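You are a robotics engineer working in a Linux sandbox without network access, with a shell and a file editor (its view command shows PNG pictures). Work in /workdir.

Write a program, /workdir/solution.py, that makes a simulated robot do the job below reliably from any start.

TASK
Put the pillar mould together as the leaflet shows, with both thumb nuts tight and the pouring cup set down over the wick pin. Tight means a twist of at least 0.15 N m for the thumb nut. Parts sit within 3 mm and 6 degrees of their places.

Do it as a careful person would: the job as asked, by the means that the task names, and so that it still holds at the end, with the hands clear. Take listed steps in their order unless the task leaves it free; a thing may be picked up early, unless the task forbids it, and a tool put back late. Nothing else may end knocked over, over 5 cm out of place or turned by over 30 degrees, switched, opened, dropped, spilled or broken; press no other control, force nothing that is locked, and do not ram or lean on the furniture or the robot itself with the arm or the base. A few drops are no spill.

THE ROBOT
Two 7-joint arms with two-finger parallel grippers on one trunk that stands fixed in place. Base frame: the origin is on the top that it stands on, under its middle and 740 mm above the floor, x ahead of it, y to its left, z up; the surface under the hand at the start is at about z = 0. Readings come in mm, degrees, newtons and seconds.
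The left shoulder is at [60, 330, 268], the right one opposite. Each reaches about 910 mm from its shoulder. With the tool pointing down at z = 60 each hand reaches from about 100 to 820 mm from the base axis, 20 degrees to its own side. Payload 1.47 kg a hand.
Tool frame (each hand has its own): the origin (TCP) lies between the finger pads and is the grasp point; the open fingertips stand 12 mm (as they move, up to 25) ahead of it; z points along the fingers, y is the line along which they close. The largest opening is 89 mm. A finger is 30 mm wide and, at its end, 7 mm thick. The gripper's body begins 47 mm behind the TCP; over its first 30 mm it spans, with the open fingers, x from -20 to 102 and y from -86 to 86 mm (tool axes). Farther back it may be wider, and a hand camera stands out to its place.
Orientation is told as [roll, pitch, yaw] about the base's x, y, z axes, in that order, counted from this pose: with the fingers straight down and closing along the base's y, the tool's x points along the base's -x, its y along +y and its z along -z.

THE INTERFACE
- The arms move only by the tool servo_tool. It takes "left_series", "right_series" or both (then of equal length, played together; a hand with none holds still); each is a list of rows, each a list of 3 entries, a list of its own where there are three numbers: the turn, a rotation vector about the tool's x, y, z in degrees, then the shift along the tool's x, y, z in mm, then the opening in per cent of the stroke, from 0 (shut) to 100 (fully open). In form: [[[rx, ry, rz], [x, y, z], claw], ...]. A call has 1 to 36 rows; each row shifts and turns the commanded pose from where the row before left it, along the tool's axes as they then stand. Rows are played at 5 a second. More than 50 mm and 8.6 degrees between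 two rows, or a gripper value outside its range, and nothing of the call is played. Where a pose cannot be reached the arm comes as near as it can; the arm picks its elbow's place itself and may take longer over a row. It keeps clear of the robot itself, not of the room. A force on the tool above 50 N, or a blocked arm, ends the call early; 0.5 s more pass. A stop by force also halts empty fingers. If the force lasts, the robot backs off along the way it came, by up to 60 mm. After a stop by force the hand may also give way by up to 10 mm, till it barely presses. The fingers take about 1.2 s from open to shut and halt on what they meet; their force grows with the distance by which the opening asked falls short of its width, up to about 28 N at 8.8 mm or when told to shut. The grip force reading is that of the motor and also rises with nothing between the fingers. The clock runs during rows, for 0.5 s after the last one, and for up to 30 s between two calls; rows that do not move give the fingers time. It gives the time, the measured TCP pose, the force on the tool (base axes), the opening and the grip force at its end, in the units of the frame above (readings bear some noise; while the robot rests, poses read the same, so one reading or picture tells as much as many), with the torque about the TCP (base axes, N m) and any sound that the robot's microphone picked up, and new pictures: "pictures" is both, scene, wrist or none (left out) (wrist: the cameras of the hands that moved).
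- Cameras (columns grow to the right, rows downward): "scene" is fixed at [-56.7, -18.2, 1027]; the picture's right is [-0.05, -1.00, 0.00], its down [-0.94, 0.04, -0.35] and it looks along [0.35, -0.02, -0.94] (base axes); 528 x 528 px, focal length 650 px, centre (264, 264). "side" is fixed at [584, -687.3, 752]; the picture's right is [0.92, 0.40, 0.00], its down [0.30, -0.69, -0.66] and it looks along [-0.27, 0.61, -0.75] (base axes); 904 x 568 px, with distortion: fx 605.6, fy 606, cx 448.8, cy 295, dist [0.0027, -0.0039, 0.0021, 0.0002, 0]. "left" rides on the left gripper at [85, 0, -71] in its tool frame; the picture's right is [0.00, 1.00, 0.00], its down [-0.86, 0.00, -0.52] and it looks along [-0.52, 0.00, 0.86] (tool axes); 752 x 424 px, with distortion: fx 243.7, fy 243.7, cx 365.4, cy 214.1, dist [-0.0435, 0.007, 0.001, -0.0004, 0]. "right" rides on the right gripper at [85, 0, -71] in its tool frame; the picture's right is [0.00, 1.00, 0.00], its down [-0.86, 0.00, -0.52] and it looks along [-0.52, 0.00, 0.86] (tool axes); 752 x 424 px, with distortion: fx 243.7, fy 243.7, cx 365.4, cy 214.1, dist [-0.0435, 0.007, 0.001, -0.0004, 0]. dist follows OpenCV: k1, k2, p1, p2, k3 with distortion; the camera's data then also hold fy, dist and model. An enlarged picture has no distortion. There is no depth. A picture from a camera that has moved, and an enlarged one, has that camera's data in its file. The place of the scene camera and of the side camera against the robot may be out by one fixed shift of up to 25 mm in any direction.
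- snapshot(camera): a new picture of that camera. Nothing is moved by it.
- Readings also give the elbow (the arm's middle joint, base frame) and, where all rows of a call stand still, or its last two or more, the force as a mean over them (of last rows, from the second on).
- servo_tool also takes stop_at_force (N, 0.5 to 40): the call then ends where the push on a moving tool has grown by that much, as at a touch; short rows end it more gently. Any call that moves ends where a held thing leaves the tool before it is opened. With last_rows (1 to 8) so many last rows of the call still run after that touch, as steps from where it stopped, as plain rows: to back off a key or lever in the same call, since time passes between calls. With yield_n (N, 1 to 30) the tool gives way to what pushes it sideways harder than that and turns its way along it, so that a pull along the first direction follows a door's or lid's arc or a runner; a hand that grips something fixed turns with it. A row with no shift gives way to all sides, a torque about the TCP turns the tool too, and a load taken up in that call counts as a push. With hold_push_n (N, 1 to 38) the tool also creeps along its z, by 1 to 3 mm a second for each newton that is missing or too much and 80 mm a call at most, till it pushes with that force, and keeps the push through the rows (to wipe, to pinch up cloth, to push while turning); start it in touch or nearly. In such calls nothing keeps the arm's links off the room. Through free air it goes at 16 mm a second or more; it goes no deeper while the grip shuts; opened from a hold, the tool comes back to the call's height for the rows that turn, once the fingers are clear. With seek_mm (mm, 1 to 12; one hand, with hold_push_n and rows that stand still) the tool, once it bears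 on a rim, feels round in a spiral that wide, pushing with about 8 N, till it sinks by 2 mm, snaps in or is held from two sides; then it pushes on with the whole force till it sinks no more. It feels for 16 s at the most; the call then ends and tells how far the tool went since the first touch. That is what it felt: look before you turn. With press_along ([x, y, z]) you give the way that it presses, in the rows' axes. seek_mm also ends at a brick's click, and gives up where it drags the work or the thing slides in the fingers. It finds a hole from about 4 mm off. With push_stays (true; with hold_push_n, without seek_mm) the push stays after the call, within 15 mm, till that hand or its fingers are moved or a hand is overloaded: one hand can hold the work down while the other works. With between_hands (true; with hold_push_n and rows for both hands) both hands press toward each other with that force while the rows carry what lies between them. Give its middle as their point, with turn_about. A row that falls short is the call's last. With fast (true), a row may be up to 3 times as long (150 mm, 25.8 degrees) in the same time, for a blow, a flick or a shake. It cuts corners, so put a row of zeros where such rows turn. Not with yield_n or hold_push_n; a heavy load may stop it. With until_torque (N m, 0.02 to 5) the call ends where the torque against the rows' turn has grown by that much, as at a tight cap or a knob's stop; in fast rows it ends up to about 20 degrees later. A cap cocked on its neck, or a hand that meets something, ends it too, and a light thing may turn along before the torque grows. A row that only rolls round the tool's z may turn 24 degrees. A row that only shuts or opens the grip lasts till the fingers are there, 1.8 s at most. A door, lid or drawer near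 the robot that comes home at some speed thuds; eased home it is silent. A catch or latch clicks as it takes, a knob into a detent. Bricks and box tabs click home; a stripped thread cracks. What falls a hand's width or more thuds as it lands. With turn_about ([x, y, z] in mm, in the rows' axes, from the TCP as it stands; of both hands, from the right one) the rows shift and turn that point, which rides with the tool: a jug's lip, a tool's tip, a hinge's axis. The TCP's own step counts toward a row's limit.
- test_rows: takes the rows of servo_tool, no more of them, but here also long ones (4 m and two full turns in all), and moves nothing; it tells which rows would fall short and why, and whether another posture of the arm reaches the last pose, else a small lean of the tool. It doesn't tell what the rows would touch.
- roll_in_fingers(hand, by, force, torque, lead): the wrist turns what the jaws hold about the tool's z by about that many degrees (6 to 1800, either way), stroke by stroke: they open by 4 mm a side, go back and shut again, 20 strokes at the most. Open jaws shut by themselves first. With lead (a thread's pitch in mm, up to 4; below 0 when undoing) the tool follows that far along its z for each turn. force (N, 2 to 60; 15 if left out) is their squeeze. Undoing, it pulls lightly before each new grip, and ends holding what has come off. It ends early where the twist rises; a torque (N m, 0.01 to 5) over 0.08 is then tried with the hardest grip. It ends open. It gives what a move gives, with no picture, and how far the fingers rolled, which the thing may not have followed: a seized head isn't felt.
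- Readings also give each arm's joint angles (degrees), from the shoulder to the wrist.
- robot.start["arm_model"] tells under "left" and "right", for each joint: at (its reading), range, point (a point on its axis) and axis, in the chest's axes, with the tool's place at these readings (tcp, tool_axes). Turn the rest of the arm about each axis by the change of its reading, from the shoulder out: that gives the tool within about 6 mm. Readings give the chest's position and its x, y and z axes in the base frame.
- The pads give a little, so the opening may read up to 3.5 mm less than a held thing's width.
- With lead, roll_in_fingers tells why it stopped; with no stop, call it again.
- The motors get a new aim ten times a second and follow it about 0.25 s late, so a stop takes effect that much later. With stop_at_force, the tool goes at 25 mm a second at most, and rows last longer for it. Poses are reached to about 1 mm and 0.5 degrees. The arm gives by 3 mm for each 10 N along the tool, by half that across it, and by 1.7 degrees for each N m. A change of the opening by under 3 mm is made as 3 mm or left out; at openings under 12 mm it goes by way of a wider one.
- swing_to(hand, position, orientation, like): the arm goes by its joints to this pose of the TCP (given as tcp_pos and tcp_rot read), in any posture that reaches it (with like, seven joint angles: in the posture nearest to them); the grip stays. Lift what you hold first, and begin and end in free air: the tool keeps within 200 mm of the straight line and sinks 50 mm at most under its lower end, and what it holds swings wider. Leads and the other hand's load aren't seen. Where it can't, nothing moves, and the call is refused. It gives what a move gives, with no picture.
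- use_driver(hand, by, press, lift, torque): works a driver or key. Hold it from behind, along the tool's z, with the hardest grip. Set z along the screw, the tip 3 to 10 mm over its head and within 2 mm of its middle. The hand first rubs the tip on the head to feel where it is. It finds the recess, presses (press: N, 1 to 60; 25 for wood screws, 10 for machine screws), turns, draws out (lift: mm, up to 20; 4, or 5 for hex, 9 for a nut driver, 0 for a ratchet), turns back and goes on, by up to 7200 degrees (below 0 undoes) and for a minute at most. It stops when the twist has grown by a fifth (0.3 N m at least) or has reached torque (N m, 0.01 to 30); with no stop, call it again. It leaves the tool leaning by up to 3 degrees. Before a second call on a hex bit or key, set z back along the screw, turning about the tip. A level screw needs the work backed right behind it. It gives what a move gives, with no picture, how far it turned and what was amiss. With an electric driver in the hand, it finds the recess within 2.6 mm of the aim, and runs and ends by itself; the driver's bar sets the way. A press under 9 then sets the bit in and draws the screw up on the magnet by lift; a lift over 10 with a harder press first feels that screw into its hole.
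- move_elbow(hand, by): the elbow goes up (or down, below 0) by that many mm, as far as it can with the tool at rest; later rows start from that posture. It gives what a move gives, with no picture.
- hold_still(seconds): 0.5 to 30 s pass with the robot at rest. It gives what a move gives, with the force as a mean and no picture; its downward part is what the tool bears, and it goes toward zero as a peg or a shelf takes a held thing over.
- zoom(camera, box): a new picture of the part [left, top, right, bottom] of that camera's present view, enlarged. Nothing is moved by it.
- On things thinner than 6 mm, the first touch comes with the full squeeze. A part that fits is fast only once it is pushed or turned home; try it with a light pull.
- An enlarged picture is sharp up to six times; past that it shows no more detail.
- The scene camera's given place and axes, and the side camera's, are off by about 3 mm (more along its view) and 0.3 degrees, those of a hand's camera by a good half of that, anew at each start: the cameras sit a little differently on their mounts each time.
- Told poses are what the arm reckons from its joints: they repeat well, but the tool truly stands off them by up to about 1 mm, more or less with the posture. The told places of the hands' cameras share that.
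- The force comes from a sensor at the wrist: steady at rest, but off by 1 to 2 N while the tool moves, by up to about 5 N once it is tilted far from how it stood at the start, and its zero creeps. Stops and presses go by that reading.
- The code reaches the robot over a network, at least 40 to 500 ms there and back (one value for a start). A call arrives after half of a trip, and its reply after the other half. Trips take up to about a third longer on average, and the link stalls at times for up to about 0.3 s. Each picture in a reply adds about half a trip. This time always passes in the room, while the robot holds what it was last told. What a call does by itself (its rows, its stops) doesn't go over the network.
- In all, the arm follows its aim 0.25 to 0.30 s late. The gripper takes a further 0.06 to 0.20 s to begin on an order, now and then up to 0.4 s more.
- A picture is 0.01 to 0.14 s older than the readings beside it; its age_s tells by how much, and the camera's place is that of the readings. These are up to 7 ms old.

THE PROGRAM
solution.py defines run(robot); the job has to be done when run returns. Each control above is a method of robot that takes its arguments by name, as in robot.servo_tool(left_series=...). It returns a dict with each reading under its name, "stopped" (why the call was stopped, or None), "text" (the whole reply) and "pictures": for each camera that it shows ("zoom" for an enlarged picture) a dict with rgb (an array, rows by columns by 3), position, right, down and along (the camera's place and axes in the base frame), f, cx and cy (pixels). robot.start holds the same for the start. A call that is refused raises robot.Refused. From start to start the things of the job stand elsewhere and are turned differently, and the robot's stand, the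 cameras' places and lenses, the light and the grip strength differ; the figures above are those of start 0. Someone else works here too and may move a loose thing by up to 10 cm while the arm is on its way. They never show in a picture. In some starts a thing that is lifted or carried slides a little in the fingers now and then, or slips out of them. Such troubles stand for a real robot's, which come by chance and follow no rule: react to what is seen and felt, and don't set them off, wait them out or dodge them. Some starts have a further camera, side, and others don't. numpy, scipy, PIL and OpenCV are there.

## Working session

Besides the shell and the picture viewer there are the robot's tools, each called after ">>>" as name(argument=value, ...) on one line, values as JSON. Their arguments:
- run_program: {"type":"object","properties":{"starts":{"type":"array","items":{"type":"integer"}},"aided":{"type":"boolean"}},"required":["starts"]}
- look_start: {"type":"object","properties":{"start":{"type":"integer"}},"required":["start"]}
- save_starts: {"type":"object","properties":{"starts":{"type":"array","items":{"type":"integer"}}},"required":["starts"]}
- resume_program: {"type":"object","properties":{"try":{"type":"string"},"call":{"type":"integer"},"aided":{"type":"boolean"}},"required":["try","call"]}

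Start 0 reads:
t: 0.0
left_tcp_pos: [454.4, 85.6, 276.2]
left_tcp_rot: [0.0, 0.0, -0.1]
left_ft_force: [0.0, 0.0, 0.0]
left_torque: [0.0, 0.0, 0.0]
left_width: 88.7
left_gripper_force: 0.0
left_joint angles: [28.7, -2.5, 3.0, 111.8, 0.1, 70.7, -148.4]
left_elbow: [93.1, 309.1, 562.9]
right_tcp_pos: [399.6, -233.9, 280.0]
right_tcp_rot: [-0.1, 0.0, 0.0]
right_ft_force: [0.0, 0.0, 0.0]
right_torque: [0.0, 0.0, 0.0]
right_width: 88.7
right_gripper_force: 0.1
right_joint angles: [76.7, -39.6, -46.8, 130.4, -28.2, 80.4, -137.5]
right_elbow: [61.2, -493.1, 517.0]
chest position: [-0.1, -0.2, 268.0]
chest axes: [[1.0, 0.0004, 0.0], [-0.0004, 1.0, 0.0], [0.0, 0.0, 1.0]]
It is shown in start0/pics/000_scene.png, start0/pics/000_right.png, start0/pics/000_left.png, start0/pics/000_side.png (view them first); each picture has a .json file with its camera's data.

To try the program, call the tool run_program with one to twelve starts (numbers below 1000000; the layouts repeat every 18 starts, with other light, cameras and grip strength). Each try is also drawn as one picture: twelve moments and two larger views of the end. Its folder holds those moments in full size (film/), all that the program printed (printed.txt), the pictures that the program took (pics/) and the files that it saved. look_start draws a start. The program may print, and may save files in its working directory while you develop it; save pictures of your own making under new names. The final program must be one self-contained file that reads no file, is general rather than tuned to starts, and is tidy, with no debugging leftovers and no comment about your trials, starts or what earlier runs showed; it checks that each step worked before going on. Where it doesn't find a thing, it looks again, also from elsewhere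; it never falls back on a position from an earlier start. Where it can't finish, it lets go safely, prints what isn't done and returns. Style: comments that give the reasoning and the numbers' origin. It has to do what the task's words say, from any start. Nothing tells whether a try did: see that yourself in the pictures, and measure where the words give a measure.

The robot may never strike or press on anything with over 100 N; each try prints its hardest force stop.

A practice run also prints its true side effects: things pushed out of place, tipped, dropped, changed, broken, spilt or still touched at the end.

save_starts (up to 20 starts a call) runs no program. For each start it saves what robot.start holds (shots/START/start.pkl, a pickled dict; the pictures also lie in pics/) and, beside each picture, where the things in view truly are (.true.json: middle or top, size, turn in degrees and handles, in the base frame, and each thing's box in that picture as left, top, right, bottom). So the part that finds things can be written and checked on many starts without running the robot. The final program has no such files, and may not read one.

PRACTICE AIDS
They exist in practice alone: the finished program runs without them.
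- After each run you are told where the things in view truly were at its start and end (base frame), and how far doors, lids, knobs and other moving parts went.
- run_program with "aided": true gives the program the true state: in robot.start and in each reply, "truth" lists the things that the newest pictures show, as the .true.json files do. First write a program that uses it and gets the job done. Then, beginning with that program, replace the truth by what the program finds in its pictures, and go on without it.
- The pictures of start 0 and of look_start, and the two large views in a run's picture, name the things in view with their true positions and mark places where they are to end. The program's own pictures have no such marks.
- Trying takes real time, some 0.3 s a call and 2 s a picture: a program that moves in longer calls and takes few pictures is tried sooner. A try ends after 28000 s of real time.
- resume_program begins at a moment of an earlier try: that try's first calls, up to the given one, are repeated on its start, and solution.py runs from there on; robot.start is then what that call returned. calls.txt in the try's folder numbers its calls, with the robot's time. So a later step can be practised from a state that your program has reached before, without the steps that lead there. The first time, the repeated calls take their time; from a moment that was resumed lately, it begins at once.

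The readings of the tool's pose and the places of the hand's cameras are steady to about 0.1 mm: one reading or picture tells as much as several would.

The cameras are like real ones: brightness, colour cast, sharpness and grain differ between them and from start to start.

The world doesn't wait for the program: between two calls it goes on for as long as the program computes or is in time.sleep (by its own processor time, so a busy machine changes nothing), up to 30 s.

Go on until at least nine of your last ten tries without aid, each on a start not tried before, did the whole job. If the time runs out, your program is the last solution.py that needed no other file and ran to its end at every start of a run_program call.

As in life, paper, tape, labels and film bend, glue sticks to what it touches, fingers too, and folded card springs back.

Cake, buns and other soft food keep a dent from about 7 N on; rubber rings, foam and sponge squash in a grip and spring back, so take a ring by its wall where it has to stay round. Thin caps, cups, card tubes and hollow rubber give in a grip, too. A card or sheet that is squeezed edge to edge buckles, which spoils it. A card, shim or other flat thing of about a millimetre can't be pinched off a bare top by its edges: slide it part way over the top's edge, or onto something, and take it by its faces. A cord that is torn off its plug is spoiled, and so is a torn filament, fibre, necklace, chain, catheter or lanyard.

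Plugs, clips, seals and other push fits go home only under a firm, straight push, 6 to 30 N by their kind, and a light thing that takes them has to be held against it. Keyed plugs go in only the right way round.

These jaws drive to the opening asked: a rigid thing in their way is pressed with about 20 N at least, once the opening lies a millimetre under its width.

```bash
cd /workdir; ls -laR . | head -50; cat start0/pics/*.json; nproc; free -g; python3 --version
```

```text
.:
total 16
drwxr-xr-x  4 agent agent 4096 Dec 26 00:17 .
drwxr-xr-x 22 root  root  4096 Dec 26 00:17 ..
drwxr-xr-x  2 agent agent 4096 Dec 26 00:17 pics
drwxr-xr-x  3 agent agent 4096 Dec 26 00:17 start0

./pics:
total 8
drwxr-xr-x 2 agent agent 4096 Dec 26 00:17 .
drwxr-xr-x 4 agent agent 4096 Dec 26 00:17 ..

./start0:
total 12
drwxr-xr-x 3 agent agent 4096 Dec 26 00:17 .
drwxr-xr-x 4 agent agent 4096 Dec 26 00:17 ..
drwxr-xr-x 2 agent agent 4096 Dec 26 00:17 pics

./start0/pics:
total 1680
drwxr-xr-x 2 agent agent   4096 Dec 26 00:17 .
drwxr-xr-x 3 agent agent   4096 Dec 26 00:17 ..
-rw-r--r-- 1 agent agent    269 Jan  1  1970 000_left.json
-rw-r--r-- 1 agent agent 331497 Jan  1  1970 000_left.png
-rw-r--r-- 1 agent agent    269 Jan  1  1970 000_right.json
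-rw-r--r-- 1 agent agent 358320 Jan  1  1970 000_right.png
-rw-r--r-- 1 agent agent    195 Jan  1  1970 000_scene.json
-rw-r--r-- 1 agent agent 358208 Jan  1  1970 000_scene.png
-rw-r--r-- 1 agent agent    273 Jan  1  1970 000_side.json
-rw-r--r-- 1 agent agent 640906 Jan  1  1970 000_side.png
{"position": [368.7, 84.9, 347.1], "right": [0.0014, 1.0, 0.0001], "down": [0.8559, -0.0012, 0.5172], "along": [0.5172, -0.0006, -0.8559], "f": 243.7, "cx": 365.4, "cy": 214.1, "fy": 243.7, "dist": [-0.0435, 0.007, 0.001, -0.0004, 0], "model": "radial", "age_s": 0.032}{"position": [314.1, -233.4, 350.6], "right": [0.0006, 1.0, -0.0013], "down": [0.8553, 0.0001, 0.518], "along": [0.518, -0.0015, -0.8553], "f": 243.7, "cx": 365.4, "cy": 214.1, "fy": 243.7, "dist": [-0.0435, 0.007, 0.001, -0.0004, 0], "model": "radial", "age_s": 0.031}{"position": [-56.7, -18.2, 1027.0], "right": [-0.0479, -0.9989, 0.0], "down": [-0.9359, 0.0449, -0.3494], "along": [0.349, -0.0167, -0.937], "f": 650.1, "cx": 264.0, "cy": 264.0, "age_s": 0.114}{"position": [584.0, -687.3, 752.0], "right": [0.9154, 0.4025, 0.0], "down": [0.3013, -0.6854, -0.6629], "along": [-0.2668, 0.6069, -0.7487], "f": 605.6, "cx": 448.8, "cy": 295.0, "fy": 606.0, "dist": [0.0027, -0.0039, 0.0021, 0.0002, 0], "model": "radial", "age_s": 0.107}2
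               total        used        free      shared  buff/cache   available
Mem:               3           0           3           0           0           3
Swap:              0           0           0
Python 3.13.15
```

View /workdir/start0/pics/000_scene.png

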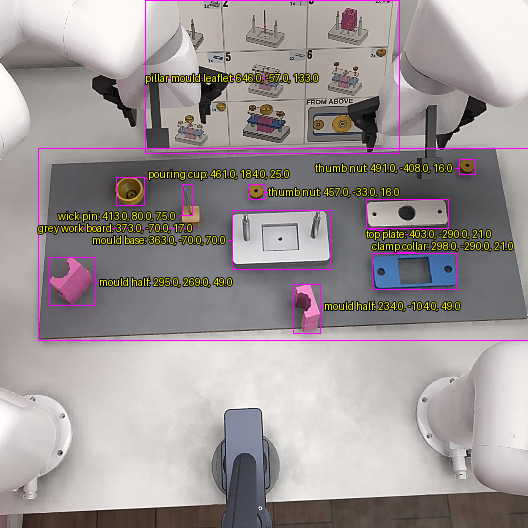

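View /workdir/start0/pics/000_right.png

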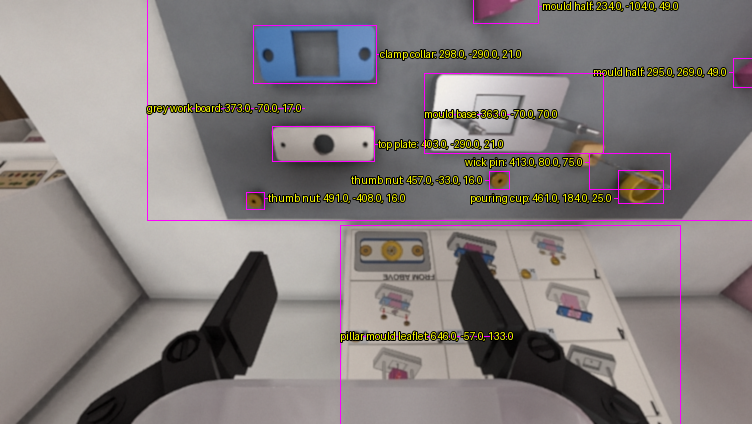

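View /workdir/start0/pics/000_left.png

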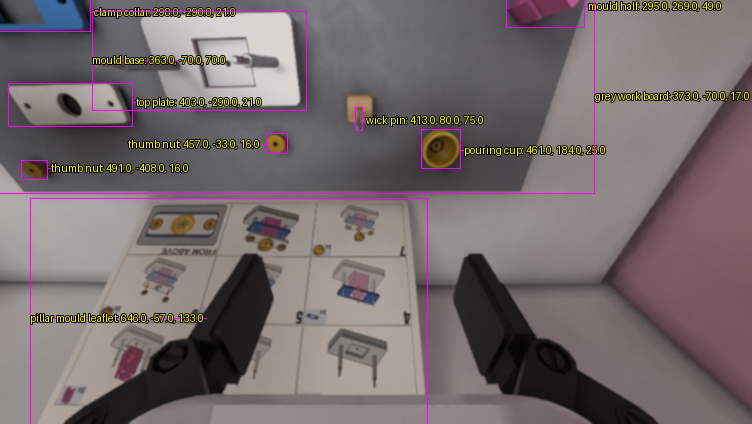

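View /workdir/start0/pics/000_side.png

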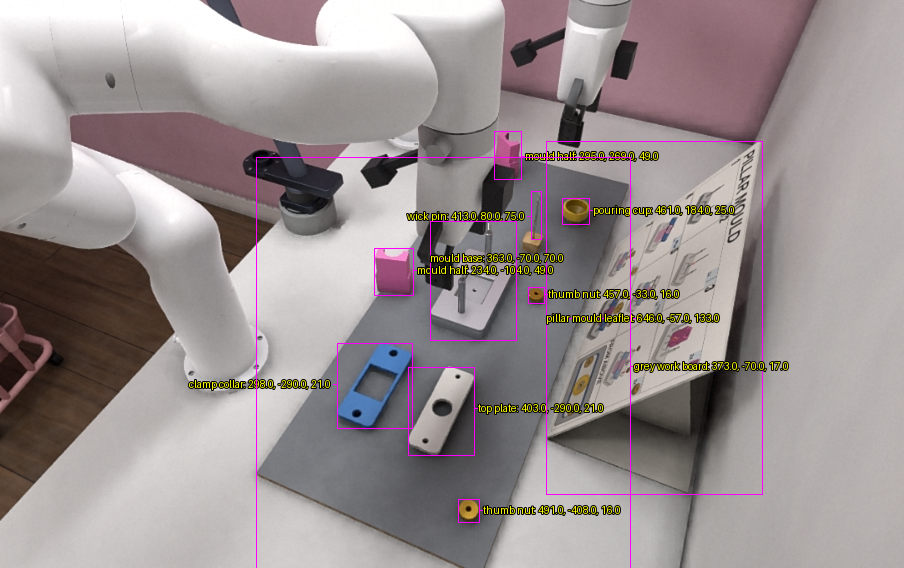

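>>> save_starts(starts=[0,1,2,3,4,5,6,7,8,9,10,11,12,13,14,15,16,17])

```text
shots/0: start.pkl, pics/000_scene.true.json, pics/000_right.true.json, pics/000_left.true.json, pics/000_side.true.json
shots/1: start.pkl, pics/000_scene.true.json, pics/000_right.true.json, pics/000_left.true.json, pics/000_side.true.json
shots/2: start.pkl, pics/000_scene.true.json, pics/000_right.true.json, pics/000_left.true.json, pics/000_side.true.json
shots/3: start.pkl, pics/000_scene.true.json, pics/000_right.true.json, pics/000_left.true.json, pics/000_side.true.json
shots/4: start.pkl, pics/000_scene.true.json, pics/000_right.true.json, pics/000_left.true.json, pics/000_side.true.json
shots/5: start.pkl, pics/000_scene.true.json, pics/000_right.true.json, pics/000_left.true.json, pics/000_side.true.json
shots/6: start.pkl, pics/000_scene.true.json, pics/000_right.true.json, pics/000_left.true.json, pics/000_side.true.json
shots/7: start.pkl, pics/000_scene.true.json, pics/000_right.true.json, pics/000_left.true.json, pics/000_side.true.json
shots/8: start.pkl, pics/000_scene.true.json, pics/000_right.true.json, pics/000_left.true.json, pics/000_side.true.json
shots/9: start.pkl, pics/000_scene.true.json, pics/000_right.true.json, pics/000_left.true.json, pics/000_side.true.json
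shots/10: start.pkl, pics/000_scene.true.json, pics/000_right.true.json, pics/000_left.true.json, pics/000_side.true.json
shots/11: start.pkl, pics/000_scene.true.json, pics/000_right.true.json, pics/000_left.true.json, pics/000_side.true.json
shots/12: start.pkl, pics/000_scene.true.json, pics/000_right.true.json, pics/000_left.true.json, pics/000_side.true.json
shots/13: start.pkl, pics/000_scene.true.json, pics/000_right.true.json, pics/000_left.true.json, pics/000_side.true.json
shots/14: start.pkl, pics/000_scene.true.json, pics/000_right.true.json, pics/000_left.true.json, pics/000_side.true.json
shots/15: start.pkl, pics/000_scene.true.json, pics/000_right.true.json, pics/000_left.true.json, pics/000_side.true.json
shots/16: start.pkl, pics/000_scene.true.json, pics/000_right.true.json, pics/000_left.true.json, pics/000_side.true.json
shots/17: start.pkl, pics/000_scene.true.json, pics/000_right.true.json, pics/000_left.true.json, pics/000_side.true.json
```

```bash
cd /workdir; ls shots/0 shots/0/pics; cat shots/0/pics/000_scene.true.json | python3 -m json.tool | tr -d '\n ' | sed 's/},{/},\n{/g'; echo; python3 -c "
import pickle
d=pickle.load(open('shots/0/start.pkl','rb'))
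for k,v in d.items():
    if k=='pictures':
        for c,p in v.items(): print(c,{a:(b if a!='rgb' else b.shape) for a,b in p.items()})
    else: print(k,repr(v))
"; pip list 2>/dev/null
```

```text
shots/0:
pics
start.pkl

shots/0/pics:
000_left.json
000_left.png
000_left.true.json
000_right.json
000_right.png
000_right.true.json
000_scene.json
000_scene.png
000_scene.true.json
000_side.json
000_side.png
000_side.true.json
{"time_s":0.0,"things":[{"name":"wickpin","centre":[413.0,80.0,75.0],"size":[4.0,4.0,125.0],"yaw":-90.0,"tilt":0,"foot_top_z":[12.0,137.0],"box":[182,184,192,215]},
{"name":"mouldhalf","centre":[295.0,269.0,49.0],"size":[56.0,22.0,80.0],"yaw":142.0,"tilt":0,"foot_top_z":[9.0,89.0],"box":[49,257,95,305]},
{"name":"mouldhalf","centre":[234.0,-104.0,49.0],"size":[56.0,22.0,80.0],"yaw":-166.0,"tilt":0,"foot_top_z":[9.0,89.0],"box":[293,284,320,333]},
{"name":"clampcollar","centre":[298.0,-290.0,21.0],"size":[136.0,56.0,8.0],"yaw":-90.0,"tilt":0,"foot_top_z":[17.0,25.0],"box":[372,253,457,289]},
{"name":"topplate","centre":[403.0,-290.0,21.0],"size":[136.0,46.0,8.0],"yaw":-90.0,"tilt":0,"foot_top_z":[17.0,25.0],"box":[366,199,448,228]},
{"name":"pouringcup","centre":[461.0,184.0,25.0],"size":[46.0,46.0,31.0],"yaw":28.0,"tilt":0,"foot_top_z":[9.0,40.0],"box":[116,177,144,205]},
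{"name":"thumbnut","centre":[457.0,-33.0,16.0],"size":[26.0,26.0,14.0],"yaw":145.0,"tilt":0,"foot_top_z":[9.0,23.0],"box":[249,184,264,199]},
{"name":"thumbnut","centre":[491.0,-408.0,16.0],"size":[26.0,26.0,14.0],"yaw":124.0,"tilt":0,"foot_top_z":[9.0,23.0],"box":[459,159,475,174]},
{"name":"pillarmouldleaflet","centre":[646.0,-57.0,133.0],"size":[420.0,193.0,265.0],"yaw":-90.0,"tilt":0,"foot_top_z":[0.0,265.0],"box":[145,0,399,153]},
{"name":"mouldbase","centre":[363.0,-70.0,70.0],"size":[160.0,90.0,121.0],"yaw":-90.0,"tilt":0,"foot_top_z":[9.0,130.0],"box":[232,210,330,269]},
{"name":"greyworkboard","centre":[373.0,-70.0,17.0],"size":[800.0,320.0,33.0],"yaw":-90.0,"tilt":0,"foot_top_z":[0.0,33.0],"box":[38,148,528,340]}]}
stopped None
text 't: 0.0\nleft_tcp_pos: [454.4, 85.6, 276.2]\nleft_tcp_rot: [0.0, 0.0, -0.1]\nleft_ft_force: [0.0, 0.0, 0.0]\nleft_torque: [0.0, 0.0, 0.0]\nleft_width: 88.7\nleft_gripper_force: 0.0\nleft_joint angles: [28.7, -2.5, 3.0, 111.8, 0.1, 70.7, -148.4]\nleft_elbow: [93.1, 309.1, 562.9]\nright_tcp_pos: [399.6, -233.9, 280.0]\nright_tcp_rot: [-0.1, 0.0, 0.0]\nright_ft_force: [0.0, 0.0, 0.0]\nright_torque: [0.0, 0.0, 0.0]\nright_width: 88.7\nright_gripper_force: 0.1\nright_joint angles: [76.7, -39.6, -46.8, 130.4, -28.2, 80.4, -137.5]\nright_elbow: [61.2, -493.1, 517.0]\nchest position: [-0.1, -0.2, 268.0]\nchest axes: [[1.0, 0.0004, 0.0], [-0.0004, 1.0, 0.0], [0.0, 0.0, 1.0]]'
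t 0.0
left_tcp_pos [454.4, 85.6, 276.2]
left_tcp_rot [0.0, 0.0, -0.1]
left_ft_force [0.0, 0.0, 0.0]
left_torque [0.0, 0.0, 0.0]
left_width 88.7
left_gripper_force 0.0
left_joint angles [28.7, -2.5, 3.0, 111.8, 0.1, 70.7, -148.4]
left_elbow [93.1, 309.1, 562.9]
right_tcp_pos [399.6, -233.9, 280.0]
right_tcp_rot [-0.1, 0.0, 0.0]
right_ft_force [0.0, 0.0, 0.0]
right_torque [0.0, 0.0, 0.0]
right_width 88.7
right_gripper_force 0.1
right_joint angles [76.7, -39.6, -46.8, 130.4, -28.2, 80.4, -137.5]
right_elbow [61.2, -493.1, 517.0]
chest position [-0.1, -0.2, 268.0]
chest axes [[1.0, 0.0004, 0.0], [-0.0004, 1.0, 0.0], [0.0, 0.0, 1.0]]
scene {'position': array([ -56.7,  -18.2, 1027. ]), 'right': array([-0.0479, -0.9989,  0.    ]), 'down': array([-0.9359,  0.0449, -0.3494]), 'along': array([ 0.349 , -0.0167, -0.937 ]), 'f': 650.1, 'cx': 264.0, 'cy': 264.0, 'age_s': 0.114, 'rgb': (528, 528, 3)}
right {'position': array([ 314.1, -233.4,  350.6]), 'right': array([ 6.0e-04,  1.0e+00, -1.3e-03]), 'down': array([8.553e-01, 1.000e-04, 5.180e-01]), 'along': array([ 0.518 , -0.0015, -0.8553]), 'f': 243.7, 'cx': 365.4, 'cy': 214.1, 'fy': 243.7, 'dist': array([-0.0435,  0.007 ,  0.001 , -0.0004,  0.    ]), 'model': 'radial', 'age_s': 0.031, 'rgb': (424, 752, 3)}
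left {'position': array([368.7,  84.9, 347.1]), 'right': array([1.4e-03, 1.0e+00, 1.0e-04]), 'down': array([ 0.8559, -0.0012,  0.5172]), 'along': array([ 5.172e-01, -6.000e-04, -8.559e-01]), 'f': 243.7, 'cx': 365.4, 'cy': 214.1, 'fy': 243.7, 'dist': array([-0.0435,  0.007 ,  0.001 , -0.0004,  0.    ]), 'model': 'radial', 'age_s': 0.032, 'rgb': (424, 752, 3)}
side {'position': array([ 584. , -687.3,  752. ]), 'right': array([0.9154, 0.4025, 0.    ]), 'down': array([ 0.3013, -0.6854, -0.6629]), 'along': array([-0.2668,  0.6069, -0.7487]), 'f': 605.6, 'cx': 448.8, 'cy': 295.0, 'fy': 606.0, 'dist': array([ 0.0027, -0.0039,  0.0021,  0.0002,  0.    ]), 'model': 'radial', 'age_s': 0.107, 'rgb': (568, 904, 3)}
arm_model {'left': {'at': [28.75, -2.54, 2.98, 111.79, 0.14, 70.75, -148.4], 'range': [[-175.0, 175.0], [-116.0, 118.0], [-175.0, 175.0], [-3.0, 181.0], [-175.0, 175.0], [-95.0, 178.0], [-175.0, 175.0]], 'point': [[60.0, 330.0, 0.0], [60.0, 330.0, 0.0], [48.6, 336.2, 292.7], [93.2, 308.6, 295.1], [390.0, 125.2, 255.2], [390.0, 125.2, 255.2], [454.7, 85.3, 158.2]], 'axis': [[0.0, 0.0, -1.0], [0.481, 0.8767, 0.0], [0.0388, -0.0213, -0.999], [0.5259, 0.8505, 0.0023], [-0.8033, 0.4958, 0.3299], [0.5252, 0.851, 0.0], [0.0001, -0.0001, 1.0]], 'slides': [False, False, False, False, False, False, False], 'tcp': [454.7, 85.3, 8.4], 'tool_axes': [[-1.0, 0.0015, 0.0001], [0.0015, 1.0, 0.0001], [-0.0001, 0.0001, -1.0]]}, 'right': {'at': [76.72, -39.57, -46.82, 130.38, -28.19, 80.4, -137.54], 'range': [[-175.0, 175.0], [-116.0, 118.0], [-175.0, 175.0], [-3.0, 181.0], [-175.0, 175.0], [-95.0, 178.0], [-175.0, 175.0]], 'point': [[60.0, -330.0, 0.0], [60.0, -330.0, 0.0], [17.1, -511.7, 225.9], [60.7, -493.5, 248.8], [343.1, -285.0, 258.9], [343.1, -285.0, 258.9], [399.2, -233.8, 161.9]],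 'axis': [[0.0, 0.0, 1.0], [-0.9732, 0.2298, 0.0], [-0.1464, -0.62, 0.7708], [-0.5368, 0.7043, 0.4646], [0.7278, 0.6651, -0.1672], [-0.6747, 0.7381, -0.0013], [0.0006, -0.0012, -1.0]], 'slides': [False, False, False, False, False, False, False], 'tcp': [399.3, -234.0, 12.1], 'tool_axes': [[-1.0, 0.0005, -0.0006], [0.0005, 1.0, -0.0012], [0.0006, -0.0012, -1.0]]}}
```

```bash
cd /workdir; python3 -c "
import json,pickle
for s in range(18):
    d=pickle.load(open(f'shots/{s}/start.pkl','rb'))
    print(s, list(d['pictures']), d['left_tcp_pos'], d['right_tcp_pos'], d['chest position'], d['pictures']['scene']['position'], d['pictures']['scene']['f'], d['pictures']['left']['f'],d['pictures']['left']['rgb'].shape)
    T={}
    for c in ['scene','left','right','side']:
        try: t=json.load(open(f'shots/{s}/pics/000_{c}.true.json'))
        except: continue
        for th in t['things']:
            T[(th['name'],tuple(th['centre']))]=th
    for k,th in sorted(T.items()):
        print('   ',th['name'],th['centre'],th['size'],th['yaw'],th['foot_top_z'], {a:b for a,b in th.items() if a not in ('name','centre','size','yaw','foot_top_z','box','tilt')})
"; python3 -c "
import numpy,scipy,cv2,PIL; print(numpy.__version__,scipy.__version__,cv2.__version__,PIL.__version__)
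import matplotlib"
```

```text
0 ['scene', 'right', 'left', 'side'] [454.4, 85.6, 276.2] [399.6, -233.9, 280.0] [-0.1, -0.2, 268.0] [ -56.7  -18.2 1027. ] 650.1 243.7 (424, 752, 3)
    clamp collar [298.0, -290.0, 21.0] [136.0, 56.0, 8.0] -90.0 [17.0, 25.0] {}
    grey work board [373.0, -70.0, 17.0] [800.0, 320.0, 33.0] -90.0 [0.0, 33.0] {}
    mould base [363.0, -70.0, 70.0] [160.0, 90.0, 121.0] -90.0 [9.0, 130.0] {}
    mould half [234.0, -104.0, 49.0] [56.0, 22.0, 80.0] -166.0 [9.0, 89.0] {}
    mould half [295.0, 269.0, 49.0] [56.0, 22.0, 80.0] 142.0 [9.0, 89.0] {}
    pillar mould leaflet [646.0, -57.0, 133.0] [420.0, 193.0, 265.0] -90.0 [0.0, 265.0] {}
    pouring cup [461.0, 184.0, 25.0] [46.0, 46.0, 31.0] 28.0 [9.0, 40.0] {}
    thumb nut [457.0, -33.0, 16.0] [26.0, 26.0, 14.0] 145.0 [9.0, 23.0] {}
    thumb nut [491.0, -408.0, 16.0] [26.0, 26.0, 14.0] 124.0 [9.0, 23.0] {}
    top plate [403.0, -290.0, 21.0] [136.0, 46.0, 8.0] -90.0 [17.0, 25.0] {}
    wick pin [413.0, 80.0, 75.0] [4.0, 4.0, 125.0] -90.0 [12.0, 137.0] {}
1 ['scene', 'right', 'left', 'side'] [395.7, 240.2, 323.8] [449.3, -111.5, 266.0] [-0.1, -0.1, 268.0] [ -53.7  -15.9 1019.6] 628.2 243.7 (424, 752, 3)
    clamp collar [298.0, -190.0, 21.0] [136.0, 56.0, 8.0] -90.0 [17.0, 25.0] {}
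    grey work board [373.0, 30.0, 17.0] [800.0, 320.0, 33.0] -90.0 [0.0, 33.0] {}
    mould base [363.0, 30.0, 70.0] [160.0, 90.0, 121.0] -90.0 [9.0, 130.0] {}
    mould half [223.0, -45.0, 49.0] [56.0, 22.0, 80.0] -137.0 [9.0, 89.0] {}
    mould half [224.0, 248.0, 49.0] [56.0, 22.0, 80.0] 103.0 [9.0, 89.0] {}
    pillar mould leaflet [649.0, 34.0, 133.0] [420.0, 193.0, 265.0] -90.0 [0.0, 265.0] {}
    pouring cup [349.0, 339.0, 25.0] [46.0, 46.0, 31.0] -142.0 [9.0, 40.0] {}
    thumb nut [495.0, -86.0, 16.0] [26.0, 26.0, 14.0] -179.0 [9.0, 23.0] {}
    thumb nut [540.0, -253.0, 12.0] [26.0, 26.0, 14.0] 96.0 [-5.0, 28.0] {}
    top plate [403.0, -190.0, 21.0] [136.0, 46.0, 8.0] -90.0 [17.0, 25.0] {}
    wick pin [413.0, 180.0, 75.0] [4.0, 4.0, 125.0] -90.0 [12.0, 137.0] {}
2 ['scene', 'right', 'left', 'side'] [367.6, 280.8, 356.9] [377.9, -101.8, 342.5] [-0.1, 0.0, 268.0] [ -3.9 235.8 986.6] 662.5 243.7 (424, 752, 3)
    clamp collar [248.0, -140.0, 21.0] [136.0, 56.0, 8.0] -90.0 [17.0, 25.0] {}
    grey work board [323.0, 80.0, 17.0] [800.0, 320.0, 33.0] -90.0 [0.0, 33.0] {}
    mould base [313.0, 80.0, 70.0] [160.0, 90.0, 121.0] -90.0 [9.0, 130.0] {}
    mould half [207.0, 122.0, 49.0] [56.0, 22.0, 80.0] -76.0 [9.0, 89.0] {}
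    mould half [252.0, 414.0, 49.0] [56.0, 22.0, 80.0] -14.0 [9.0, 89.0] {}
    pillar mould leaflet [590.0, 80.0, 133.0] [420.0, 193.0, 265.0] -90.0 [0.0, 265.0] {}
    pouring cup [384.0, 308.0, 25.0] [46.0, 46.0, 31.0] -46.0 [9.0, 40.0] {}
    thumb nut [355.0, -238.0, 16.0] [26.0, 26.0, 14.0] -66.0 [9.0, 23.0] {}
    thumb nut [422.0, 8.0, 16.0] [26.0, 26.0, 14.0] 140.0 [9.0, 23.0] {}
    top plate [353.0, -140.0, 21.0] [136.0, 46.0, 8.0] -90.0 [17.0, 25.0] {}
    wick pin [363.0, 230.0, 75.0] [4.0, 4.0, 125.0] -90.0 [12.0, 137.0] {}
3 ['scene', 'right', 'left', 'side'] [422.1, 327.4, 287.9] [461.0, -39.7, 344.4] [-0.0, -0.1, 268.0] [  5.4 -36.  997.7] 725.3 243.7 (424, 752, 3)
    clamp collar [298.0, -140.0, 21.0] [136.0, 56.0, 8.0] -90.0 [17.0, 25.0] {}
    grey work board [373.0, 80.0, 17.0] [800.0, 320.0, 33.0] -90.0 [0.0, 33.0] {}
    mould base [363.0, 80.0, 70.0] [160.0, 90.0, 121.0] -90.0 [9.0, 130.0] {}
    mould half [250.0, 321.0, 49.0] [56.0, 22.0, 80.0] -33.0 [9.0, 89.0] {}
    mould half [259.0, 242.0, 49.0] [56.0, 22.0, 80.0] 48.0 [9.0, 89.0] {}
    pillar mould leaflet [644.0, 102.0, 133.0] [420.0, 193.0, 265.0] -91.0 [0.0, 265.0] {}
    pouring cup [330.0, 325.0, 25.0] [46.0, 46.0, 31.0] -125.0 [9.0, 40.0] {}
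    thumb nut [499.0, -26.0, 16.0] [26.0, 26.0, 14.0] 151.0 [9.0, 23.0] {}
    thumb nut [531.0, -190.0, 16.0] [26.0, 26.0, 14.0] -22.0 [9.0, 23.0] {}
    top plate [403.0, -140.0, 21.0] [136.0, 46.0, 8.0] -90.0 [17.0, 25.0] {}
    wick pin [413.0, 230.0, 75.0] [4.0, 4.0, 125.0] -90.0 [12.0, 137.0] {}
4 ['scene', 'right', 'left', 'side'] [415.0, 416.9, 323.9] [524.0, -24.6, 305.5] [-0.2, -0.0, 267.8] [ -7.8  51.3 999.6] 629.5 243.7 (424, 752, 3)
    clamp collar [298.0, -140.0, 21.0] [136.0, 56.0, 8.0] -90.0 [17.0, 25.0] {}
    grey work board [373.0, 80.0, 17.0] [800.0, 320.0, 33.0] -90.0 [0.0, 33.0] {}
    mould base [363.0, 80.0, 70.0] [160.0, 90.0, 121.0] -90.0 [9.0, 130.0] {}
    mould half [159.0, 262.0, 11.0] [56.0, 22.0, 80.0] 56.0 [0.0, 22.0] {}
    mould half [239.0, -8.0, 49.0] [56.0, 22.0, 80.0] 100.0 [9.0, 89.0] {}
    pillar mould leaflet [646.0, 83.0, 133.0] [420.0, 193.0, 265.0] -92.0 [0.0, 265.0] {}
    pouring cup [401.0, 361.0, 25.0] [46.0, 46.0, 31.0] 139.0 [9.0, 40.0] {}
    thumb nut [452.0, 187.0, 16.0] [26.0, 26.0, 14.0] 151.0 [9.0, 23.0] {}
    thumb nut [460.0, -192.0, 16.0] [26.0, 26.0, 14.0] -136.0 [9.0, 23.0] {}
    top plate [403.0, -140.0, 21.0] [136.0, 46.0, 8.0] -90.0 [17.0, 25.0] {}
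    wick pin [413.0, 230.0, 75.0] [4.0, 4.0, 125.0] -90.0 [12.0, 137.0] {}
5 ['scene', 'right', 'left', 'side'] [385.3, 377.6, 335.7] [462.2, 24.0, 352.6] [-0.1, -0.0, 268.3] [-34.7 -69.6 974.8] 572.1 243.7 (424, 752, 3)
    clamp collar [298.0, -140.0, 21.0] [136.0, 56.0, 8.0] -90.0 [17.0, 25.0] {}
    grey work board [373.0, 80.0, 17.0] [800.0, 320.0, 33.0] -90.0 [0.0, 33.0] {}
    mould base [363.0, 80.0, 70.0] [160.0, 90.0, 121.0] -90.0 [9.0, 130.0] {}
    mould half [240.0, 387.0, 49.0] [56.0, 22.0, 80.0] -125.0 [9.0, 89.0] {}
    mould half [250.0, 39.0, 49.0] [56.0, 22.0, 80.0] 99.0 [9.0, 89.0] {}
    pillar mould leaflet [650.0, 77.0, 133.0] [420.0, 193.0, 265.0] -90.0 [0.0, 265.0] {}
    pouring cup [514.0, 359.0, 25.0] [46.0, 46.0, 31.0] 116.0 [9.0, 40.0] {}
    thumb nut [433.0, -249.0, 16.0] [26.0, 26.0, 14.0] -17.0 [9.0, 23.0] {}
    thumb nut [442.0, 161.0, 16.0] [26.0, 26.0, 14.0] -58.0 [9.0, 23.0] {}
    top plate [403.0, -140.0, 21.0] [136.0, 46.0, 8.0] -90.0 [17.0, 25.0] {}
    wick pin [413.0, 230.0, 75.0] [4.0, 4.0, 125.0] -90.0 [12.0, 137.0] {}
6 ['scene', 'right', 'left', 'side'] [381.5, 86.8, 348.7] [320.8, -224.8, 363.9] [-0.1, 0.1, 267.8] [ 373.1 -264.7 1021.6] 504.9 243.7 (424, 752, 3)
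    clamp collar [298.0, -340.0, 21.0] [136.0, 56.0, 8.0] -90.0 [17.0, 25.0] {}
    grey work board [373.0, -120.0, 17.0] [800.0, 320.0, 33.0] -90.0 [0.0, 33.0] {}
    mould base [363.0, -120.0, 70.0] [160.0, 90.0, 121.0] -90.0 [9.0, 130.0] {}
    mould half [251.0, 164.0, 49.0] [56.0, 22.0, 80.0] 131.0 [9.0, 89.0] {}
    mould half [261.0, -64.0, 49.0] [56.0, 22.0, 80.0] 117.0 [9.0, 89.0] {}
    pillar mould leaflet [650.0, -112.0, 133.0] [420.0, 193.0, 265.0] -91.0 [0.0, 265.0] {}
    pouring cup [506.0, 161.0, 25.0] [46.0, 46.0, 31.0] -80.0 [9.0, 40.0] {}
    thumb nut [483.0, -410.0, 16.0] [26.0, 26.0, 14.0] -117.0 [9.0, 23.0] {}
    thumb nut [488.0, -47.0, 16.0] [26.0, 26.0, 14.0] 89.0 [9.0, 23.0] {}
    top plate [403.0, -340.0, 21.0] [136.0, 46.0, 8.0] -90.0 [17.0, 25.0] {}
    wick pin [413.0, 30.0, 75.0] [4.0, 4.0, 125.0] -90.0 [12.0, 137.0] {}
7 ['scene', 'right', 'left', 'side'] [450.4, 106.3, 279.0] [406.5, -221.5, 322.9] [-0.1, 0.1, 267.9] [  -4.1 -304.9  939.6] 579.4 243.7 (424, 752, 3)
    clamp collar [298.0, -290.0, 21.0] [136.0, 56.0, 8.0] -90.0 [17.0, 25.0] {}
    grey work board [373.0, -70.0, 17.0] [800.0, 320.0, 33.0] -90.0 [0.0, 33.0] {}
    mould base [363.0, -70.0, 70.0] [160.0, 90.0, 121.0] -90.0 [9.0, 130.0] {}
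    mould half [221.0, -116.0, 49.0] [56.0, 22.0, 80.0] -45.0 [9.0, 89.0] {}
    mould half [230.0, 19.0, 49.0] [56.0, 22.0, 80.0] -17.0 [9.0, 89.0] {}
    pillar mould leaflet [640.0, -70.0, 133.0] [420.0, 193.0, 265.0] -90.0 [0.0, 265.0] {}
    pouring cup [368.0, 150.0, 25.0] [46.0, 46.0, 31.0] -46.0 [9.0, 40.0] {}
    thumb nut [410.0, -403.0, 16.0] [26.0, 26.0, 14.0] 47.0 [9.0, 23.0] {}
    thumb nut [506.0, -34.0, 16.0] [26.0, 26.0, 14.0] 52.0 [9.0, 23.0] {}
    top plate [403.0, -290.0, 21.0] [136.0, 46.0, 8.0] -90.0 [17.0, 25.0] {}
    wick pin [413.0, 80.0, 75.0] [4.0, 4.0, 125.0] -90.0 [12.0, 137.0] {}
8 ['scene', 'right', 'left', 'side'] [358.2, 158.0, 330.2] [382.6, -87.1, 286.8] [0.2, 0.0, 268.0] [ -10.3  121.3 1021.3] 713.7 243.7 (424, 752, 3)
    clamp collar [248.0, -190.0, 21.0] [136.0, 56.0, 8.0] -90.0 [17.0, 25.0] {}
    grey work board [323.0, 30.0, 17.0] [800.0, 320.0, 33.0] -90.0 [0.0, 33.0] {}
    mould base [313.0, 30.0, 70.0] [160.0, 90.0, 121.0] -90.0 [9.0, 130.0] {}
    mould half [195.0, 63.0, 49.0] [56.0, 22.0, 80.0] 33.0 [9.0, 89.0] {}
    mould half [201.0, -57.0, 49.0] [56.0, 22.0, 80.0] -4.0 [9.0, 89.0] {}
    pillar mould leaflet [590.0, 30.0, 133.0] [420.0, 193.0, 265.0] -90.0 [0.0, 265.0] {}
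    pouring cup [288.0, 286.0, 25.0] [46.0, 46.0, 31.0] 157.0 [9.0, 40.0] {}
    thumb nut [434.0, 56.0, 16.0] [26.0, 26.0, 14.0] -137.0 [9.0, 23.0] {}
    thumb nut [449.0, -307.0, 16.0] [26.0, 26.0, 14.0] -21.0 [9.0, 23.0] {}
    top plate [353.0, -190.0, 21.0] [136.0, 46.0, 8.0] -90.0 [17.0, 25.0] {}
    wick pin [363.0, 180.0, 75.0] [4.0, 4.0, 125.0] -90.0 [12.0, 137.0] {}
9 ['scene', 'right', 'left', 'side'] [357.0, 161.4, 354.7] [434.0, -160.9, 284.4] [0.0, 0.0, 267.9] [ 131.3   16.1 1031.8] 618.6 243.7 (424, 752, 3)
    clamp collar [298.0, -190.0, 21.0] [136.0, 56.0, 8.0] -90.0 [17.0, 25.0] {}
    grey work board [373.0, 30.0, 17.0] [800.0, 320.0, 33.0] -90.0 [0.0, 33.0] {}
    mould base [363.0, 30.0, 70.0] [160.0, 90.0, 121.0] -90.0 [9.0, 130.0] {}
    mould half [257.0, 357.0, 49.0] [56.0, 22.0, 80.0] 119.0 [9.0, 89.0] {}
    mould half [261.0, 266.0, 49.0] [56.0, 22.0, 80.0] 99.0 [9.0, 89.0] {}
    pillar mould leaflet [646.0, 40.0, 133.0] [420.0, 193.0, 265.0] -90.0 [0.0, 265.0] {}
    pouring cup [460.0, 294.0, 25.0] [46.0, 46.0, 31.0] -77.0 [9.0, 40.0] {}
    thumb nut [465.0, -259.0, 16.0] [26.0, 26.0, 14.0] 106.0 [9.0, 23.0] {}
    thumb nut [465.0, -61.0, 16.0] [26.0, 26.0, 14.0] -84.0 [9.0, 23.0] {}
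    top plate [403.0, -190.0, 21.0] [136.0, 46.0, 8.0] -90.0 [17.0, 25.0] {}
    wick pin [413.0, 180.0, 75.0] [4.0, 4.0, 125.0] -90.0 [12.0, 137.0] {}
10 ['scene', 'right', 'left', 'side'] [408.8, 217.4, 280.9] [379.5, -99.0, 291.7] [-0.1, -0.0, 267.9] [ 12.7 199.2 934.3] 571.3 243.7 (424, 752, 3)
    clamp collar [298.0, -190.0, 21.0] [136.0, 56.0, 8.0] -90.0 [17.0, 25.0] {}
    grey work board [373.0, 30.0, 17.0] [800.0, 320.0, 33.0] -90.0 [0.0, 33.0] {}
    mould base [363.0, 30.0, 70.0] [160.0, 90.0, 121.0] -90.0 [9.0, 130.0] {}
    mould half [232.0, 174.0, 49.0] [56.0, 22.0, 80.0] 127.0 [9.0, 89.0] {}
    mould half [234.0, 50.0, 20.0] [56.0, 22.0, 80.0] 162.0 [9.0, 31.0] {}
    pillar mould leaflet [650.0, 51.0, 133.0] [420.0, 193.0, 265.0] -90.0 [0.0, 265.0] {}
    pouring cup [382.0, 303.0, 25.0] [46.0, 46.0, 31.0] -100.0 [9.0, 40.0] {}
    thumb nut [351.0, -295.0, 16.0] [26.0, 26.0, 14.0] -62.0 [9.0, 23.0] {}
    thumb nut [467.0, 35.0, 16.0] [26.0, 26.0, 14.0] -167.0 [9.0, 23.0] {}
    top plate [403.0, -190.0, 21.0] [136.0, 46.0, 8.0] -90.0 [17.0, 25.0] {}
    wick pin [413.0, 180.0, 75.0] [4.0, 4.0, 125.0] -90.0 [12.0, 137.0] {}
11 ['scene', 'right', 'left', 'side'] [360.9, 152.7, 327.7] [367.4, -134.8, 328.2] [0.2, -0.1, 267.8] [-180.3 -158.6 1270.7] 725.3 243.7 (424, 752, 3)
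    clamp collar [248.0, -190.0, 21.0] [136.0, 56.0, 8.0] -90.0 [17.0, 25.0] {}
    grey work board [323.0, 30.0, 17.0] [800.0, 320.0, 33.0] -90.0 [0.0, 33.0] {}
    mould base [313.0, 30.0, 70.0] [160.0, 90.0, 121.0] -90.0 [9.0, 130.0] {}
    mould half [193.0, 333.0, 49.0] [56.0, 22.0, 80.0] -169.0 [9.0, 89.0] {}
    mould half [204.0, 236.0, 49.0] [56.0, 22.0, 80.0] 120.0 [9.0, 89.0] {}
    pillar mould leaflet [596.0, 6.0, 133.0] [420.0, 193.0, 265.0] -89.0 [0.0, 265.0] {}
    pouring cup [436.0, 338.0, 25.0] [46.0, 46.0, 31.0] 70.0 [9.0, 40.0] {}
    thumb nut [405.0, -110.0, 16.0] [26.0, 26.0, 14.0] 71.0 [9.0, 23.0] {}
    thumb nut [410.0, -196.0, 16.0] [26.0, 26.0, 14.0] 103.0 [9.0, 23.0] {}
    top plate [353.0, -190.0, 21.0] [136.0, 46.0, 8.0] -90.0 [17.0, 25.0] {}
    wick pin [363.0, 180.0, 75.0] [4.0, 4.0, 125.0] -90.0 [12.0, 137.0] {}
12 ['scene', 'right', 'left', 'side'] [392.3, 246.1, 273.0] [389.4, -40.4, 285.9] [-0.0, 0.0, 268.1] [514.8 -17.8 999.2] 583.4 243.7 (424, 752, 3)
    clamp collar [298.0, -140.0, 21.0] [136.0, 56.0, 8.0] -90.0 [17.0, 25.0] {}
    grey work board [373.0, 80.0, 17.0] [800.0, 320.0, 33.0] -90.0 [0.0, 33.0] {}
    mould base [363.0, 80.0, 70.0] [160.0, 90.0, 121.0] -90.0 [9.0, 130.0] {}
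    mould half [253.0, 205.0, 49.0] [56.0, 22.0, 80.0] 62.0 [9.0, 89.0] {}
    mould half [270.0, 27.0, 49.0] [56.0, 22.0, 80.0] 123.0 [9.0, 89.0] {}
    pillar mould leaflet [640.0, 80.0, 133.0] [420.0, 193.0, 265.0] -90.0 [0.0, 265.0] {}
    pouring cup [478.0, 404.0, 25.0] [46.0, 46.0, 31.0] 75.0 [9.0, 40.0] {}
    thumb nut [331.0, -247.0, 16.0] [26.0, 26.0, 14.0] 114.0 [9.0, 23.0] {}
    thumb nut [461.0, 31.0, 16.0] [26.0, 26.0, 14.0] -3.0 [9.0, 23.0] {}
    top plate [403.0, -140.0, 21.0] [136.0, 46.0, 8.0] -90.0 [17.0, 25.0] {}
    wick pin [413.0, 230.0, 75.0] [4.0, 4.0, 125.0] -90.0 [12.0, 137.0] {}
13 ['scene', 'right', 'left', 'side'] [528.1, 12.7, 277.5] [343.5, -310.0, 337.1] [-0.0, 0.0, 267.9] [ 48.8 163.7 992.1] 706.6 243.7 (424, 752, 3)
    clamp collar [298.0, -340.0, 21.0] [136.0, 56.0, 8.0] -90.0 [17.0, 25.0] {}
    grey work board [373.0, -120.0, 17.0] [800.0, 320.0, 33.0] -90.0 [0.0, 33.0] {}
    mould base [363.0, -120.0, 70.0] [160.0, 90.0, 121.0] -90.0 [9.0, 130.0] {}
    mould half [250.0, 44.0, 49.0] [56.0, 22.0, 80.0] -134.0 [9.0, 89.0] {}
    mould half [261.0, -30.0, 49.0] [56.0, 22.0, 80.0] 138.0 [9.0, 89.0] {}
    pillar mould leaflet [640.0, -120.0, 133.0] [420.0, 193.0, 265.0] -90.0 [0.0, 265.0] {}
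    pouring cup [356.0, 197.0, 25.0] [46.0, 46.0, 31.0] -131.0 [9.0, 40.0] {}
    thumb nut [514.0, -170.0, 16.0] [26.0, 26.0, 14.0] -23.0 [9.0, 23.0] {}
    thumb nut [531.0, -376.0, 16.0] [26.0, 26.0, 14.0] 132.0 [9.0, 23.0] {}
    top plate [403.0, -340.0, 21.0] [136.0, 46.0, 8.0] -90.0 [17.0, 25.0] {}
    wick pin [413.0, 30.0, 75.0] [4.0, 4.0, 125.0] -90.0 [12.0, 137.0] {}
14 ['scene', 'right', 'left', 'side'] [360.9, 289.4, 346.6] [381.2, -89.7, 288.9] [-0.1, 0.0, 268.1] [  45.4    5.7 1058.8] 591.9 243.7 (424, 752, 3)
    clamp collar [248.0, -140.0, 21.0] [136.0, 56.0, 8.0] -90.0 [17.0, 25.0] {}
    grey work board [323.0, 80.0, 17.0] [800.0, 320.0, 33.0] -90.0 [0.0, 33.0] {}
    mould base [313.0, 80.0, 70.0] [160.0, 90.0, 121.0] -90.0 [9.0, 130.0] {}
    mould half [167.0, 145.0, 49.0] [56.0, 22.0, 80.0] -90.0 [9.0, 89.0] {}
    mould half [185.0, 273.0, 49.0] [56.0, 22.0, 80.0] -46.0 [9.0, 89.0] {}
    pillar mould leaflet [595.0, 103.0, 133.0] [420.0, 193.0, 265.0] -89.0 [0.0, 265.0] {}
    pouring cup [374.0, 393.0, 25.0] [46.0, 46.0, 31.0] -141.0 [9.0, 40.0] {}
    thumb nut [412.0, 14.0, 16.0] [26.0, 26.0, 14.0] -101.0 [9.0, 23.0] {}
    thumb nut [434.0, -247.0, 16.0] [26.0, 26.0, 14.0] -142.0 [9.0, 23.0] {}
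    top plate [353.0, -140.0, 21.0] [136.0, 46.0, 8.0] -90.0 [17.0, 25.0] {}
    wick pin [363.0, 230.0, 75.0] [4.0, 4.0, 125.0] -90.0 [12.0, 137.0] {}
15 ['scene', 'right', 'left', 'side'] [374.9, 271.4, 359.6] [438.4, -147.8, 254.5] [0.0, 0.3, 268.1] [  -4.    27.2 1074.3] 619.0 243.7 (424, 752, 3)
    clamp collar [248.0, -140.0, 21.0] [136.0, 56.0, 8.0] -90.0 [17.0, 25.0] {}
    grey work board [323.0, 80.0, 17.0] [800.0, 320.0, 33.0] -90.0 [0.0, 33.0] {}
    mould base [313.0, 80.0, 70.0] [160.0, 90.0, 121.0] -90.0 [9.0, 130.0] {}
    mould half [149.0, 13.0, 17.0] [56.0, 22.0, 80.0] -15.0 [0.0, 33.0] {}
    mould half [182.0, -72.0, 49.0] [56.0, 22.0, 80.0] -128.0 [9.0, 89.0] {}
    pillar mould leaflet [590.0, 80.0, 133.0] [420.0, 193.0, 265.0] -90.0 [0.0, 265.0] {}
    pouring cup [425.0, 397.0, 25.0] [46.0, 46.0, 31.0] 158.0 [9.0, 40.0] {}
    thumb nut [436.0, -7.0, 16.0] [26.0, 26.0, 14.0] 72.0 [9.0, 23.0] {}
    thumb nut [467.0, -246.0, 16.0] [26.0, 26.0, 14.0] -60.0 [9.0, 23.0] {}
    top plate [353.0, -140.0, 21.0] [136.0, 46.0, 8.0] -90.0 [17.0, 25.0] {}
    wick pin [363.0, 230.0, 75.0] [4.0, 4.0, 125.0] -90.0 [12.0, 137.0] {}
16 ['scene', 'right', 'left', 'side'] [431.8, 166.0, 272.7] [442.2, -134.6, 277.3] [-0.0, 0.1, 268.0] [ 101.3  -18.6 1023.8] 605.6 243.7 (424, 752, 3)
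    clamp collar [248.0, -240.0, 21.0] [136.0, 56.0, 8.0] -90.0 [17.0, 25.0] {}
    grey work board [323.0, -20.0, 17.0] [800.0, 320.0, 33.0] -90.0 [0.0, 33.0] {}
    mould base [313.0, -20.0, 70.0] [160.0, 90.0, 121.0] -90.0 [9.0, 130.0] {}
    mould half [186.0, 189.0, 49.0] [56.0, 22.0, 80.0] -45.0 [9.0, 89.0] {}
    mould half [205.0, 46.0, 49.0] [56.0, 22.0, 80.0] 154.0 [9.0, 89.0] {}
    pillar mould leaflet [601.0, -59.0, 133.0] [420.0, 193.0, 265.0] -90.0 [0.0, 265.0] {}
    pouring cup [410.0, 225.0, 25.0] [46.0, 46.0, 31.0] -105.0 [9.0, 40.0] {}
    thumb nut [447.0, -15.0, 16.0] [26.0, 26.0, 14.0] 105.0 [9.0, 23.0] {}
    thumb nut [471.0, -273.0, 16.0] [26.0, 26.0, 14.0] 17.0 [9.0, 23.0] {}
    top plate [353.0, -240.0, 21.0] [136.0, 46.0, 8.0] -90.0 [17.0, 25.0] {}
    wick pin [363.0, 130.0, 75.0] [4.0, 4.0, 125.0] -90.0 [12.0, 137.0] {}
17 ['scene', 'right', 'left', 'side'] [318.7, 33.4, 364.5] [385.6, -255.9, 308.0] [0.2, 0.1, 268.0] [  44.9   15.7 1027.6] 589.7 243.7 (424, 752, 3)
    clamp collar [248.0, -290.0, 21.0] [136.0, 56.0, 8.0] -90.0 [17.0, 25.0] {}
    grey work board [323.0, -70.0, 17.0] [800.0, 320.0, 33.0] -90.0 [0.0, 33.0] {}
    mould base [313.0, -70.0, 70.0] [160.0, 90.0, 121.0] -90.0 [9.0, 130.0] {}
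    mould half [172.0, -18.0, 49.0] [56.0, 22.0, 80.0] 160.0 [9.0, 89.0] {}
    mould half [266.0, 268.0, 49.0] [56.0, 22.0, 80.0] 75.0 [9.0, 89.0] {}
    pillar mould leaflet [594.0, -70.0, 133.0] [420.0, 193.0, 265.0] -89.0 [0.0, 265.0] {}
    pouring cup [274.0, 169.0, 25.0] [46.0, 46.0, 31.0] 178.0 [9.0, 40.0] {}
    thumb nut [357.0, -392.0, 16.0] [26.0, 26.0, 14.0] -23.0 [9.0, 23.0] {}
    thumb nut [435.0, -76.0, 16.0] [26.0, 26.0, 14.0] 118.0 [9.0, 23.0] {}
    top plate [353.0, -290.0, 21.0] [136.0, 46.0, 8.0] -90.0 [17.0, 25.0] {}
    wick pin [363.0, 80.0, 75.0] [4.0, 4.0, 125.0] -90.0 [12.0, 137.0] {}
2.3.5 1.16.1 4.12.0 12.3.0Traceback (most recent call last):
  File "<string>", line 3, in <module>
    import matplotlib
ModuleNotFoundError: No module named 'matplotlib'
```

```bash
cd /workdir; mkdir -p v; python3 -c "
import pickle,numpy as np
from PIL import Image
ims=[pickle.load(open(f'shots/{s}/start.pkl','rb'))['pictures']['scene']['rgb'] for s in range(18)]
Image.fromarray(np.vstack([np.hstack(ims[i*3:i*3+3]) for i in range(3)])).save('v/a.png')
Image.fromarray(np.vstack([np.hstack(ims[9+i*3:9+i*3+3]) for i in range(3)])).save('v/b.png')
"
```

```text
(no output)
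```

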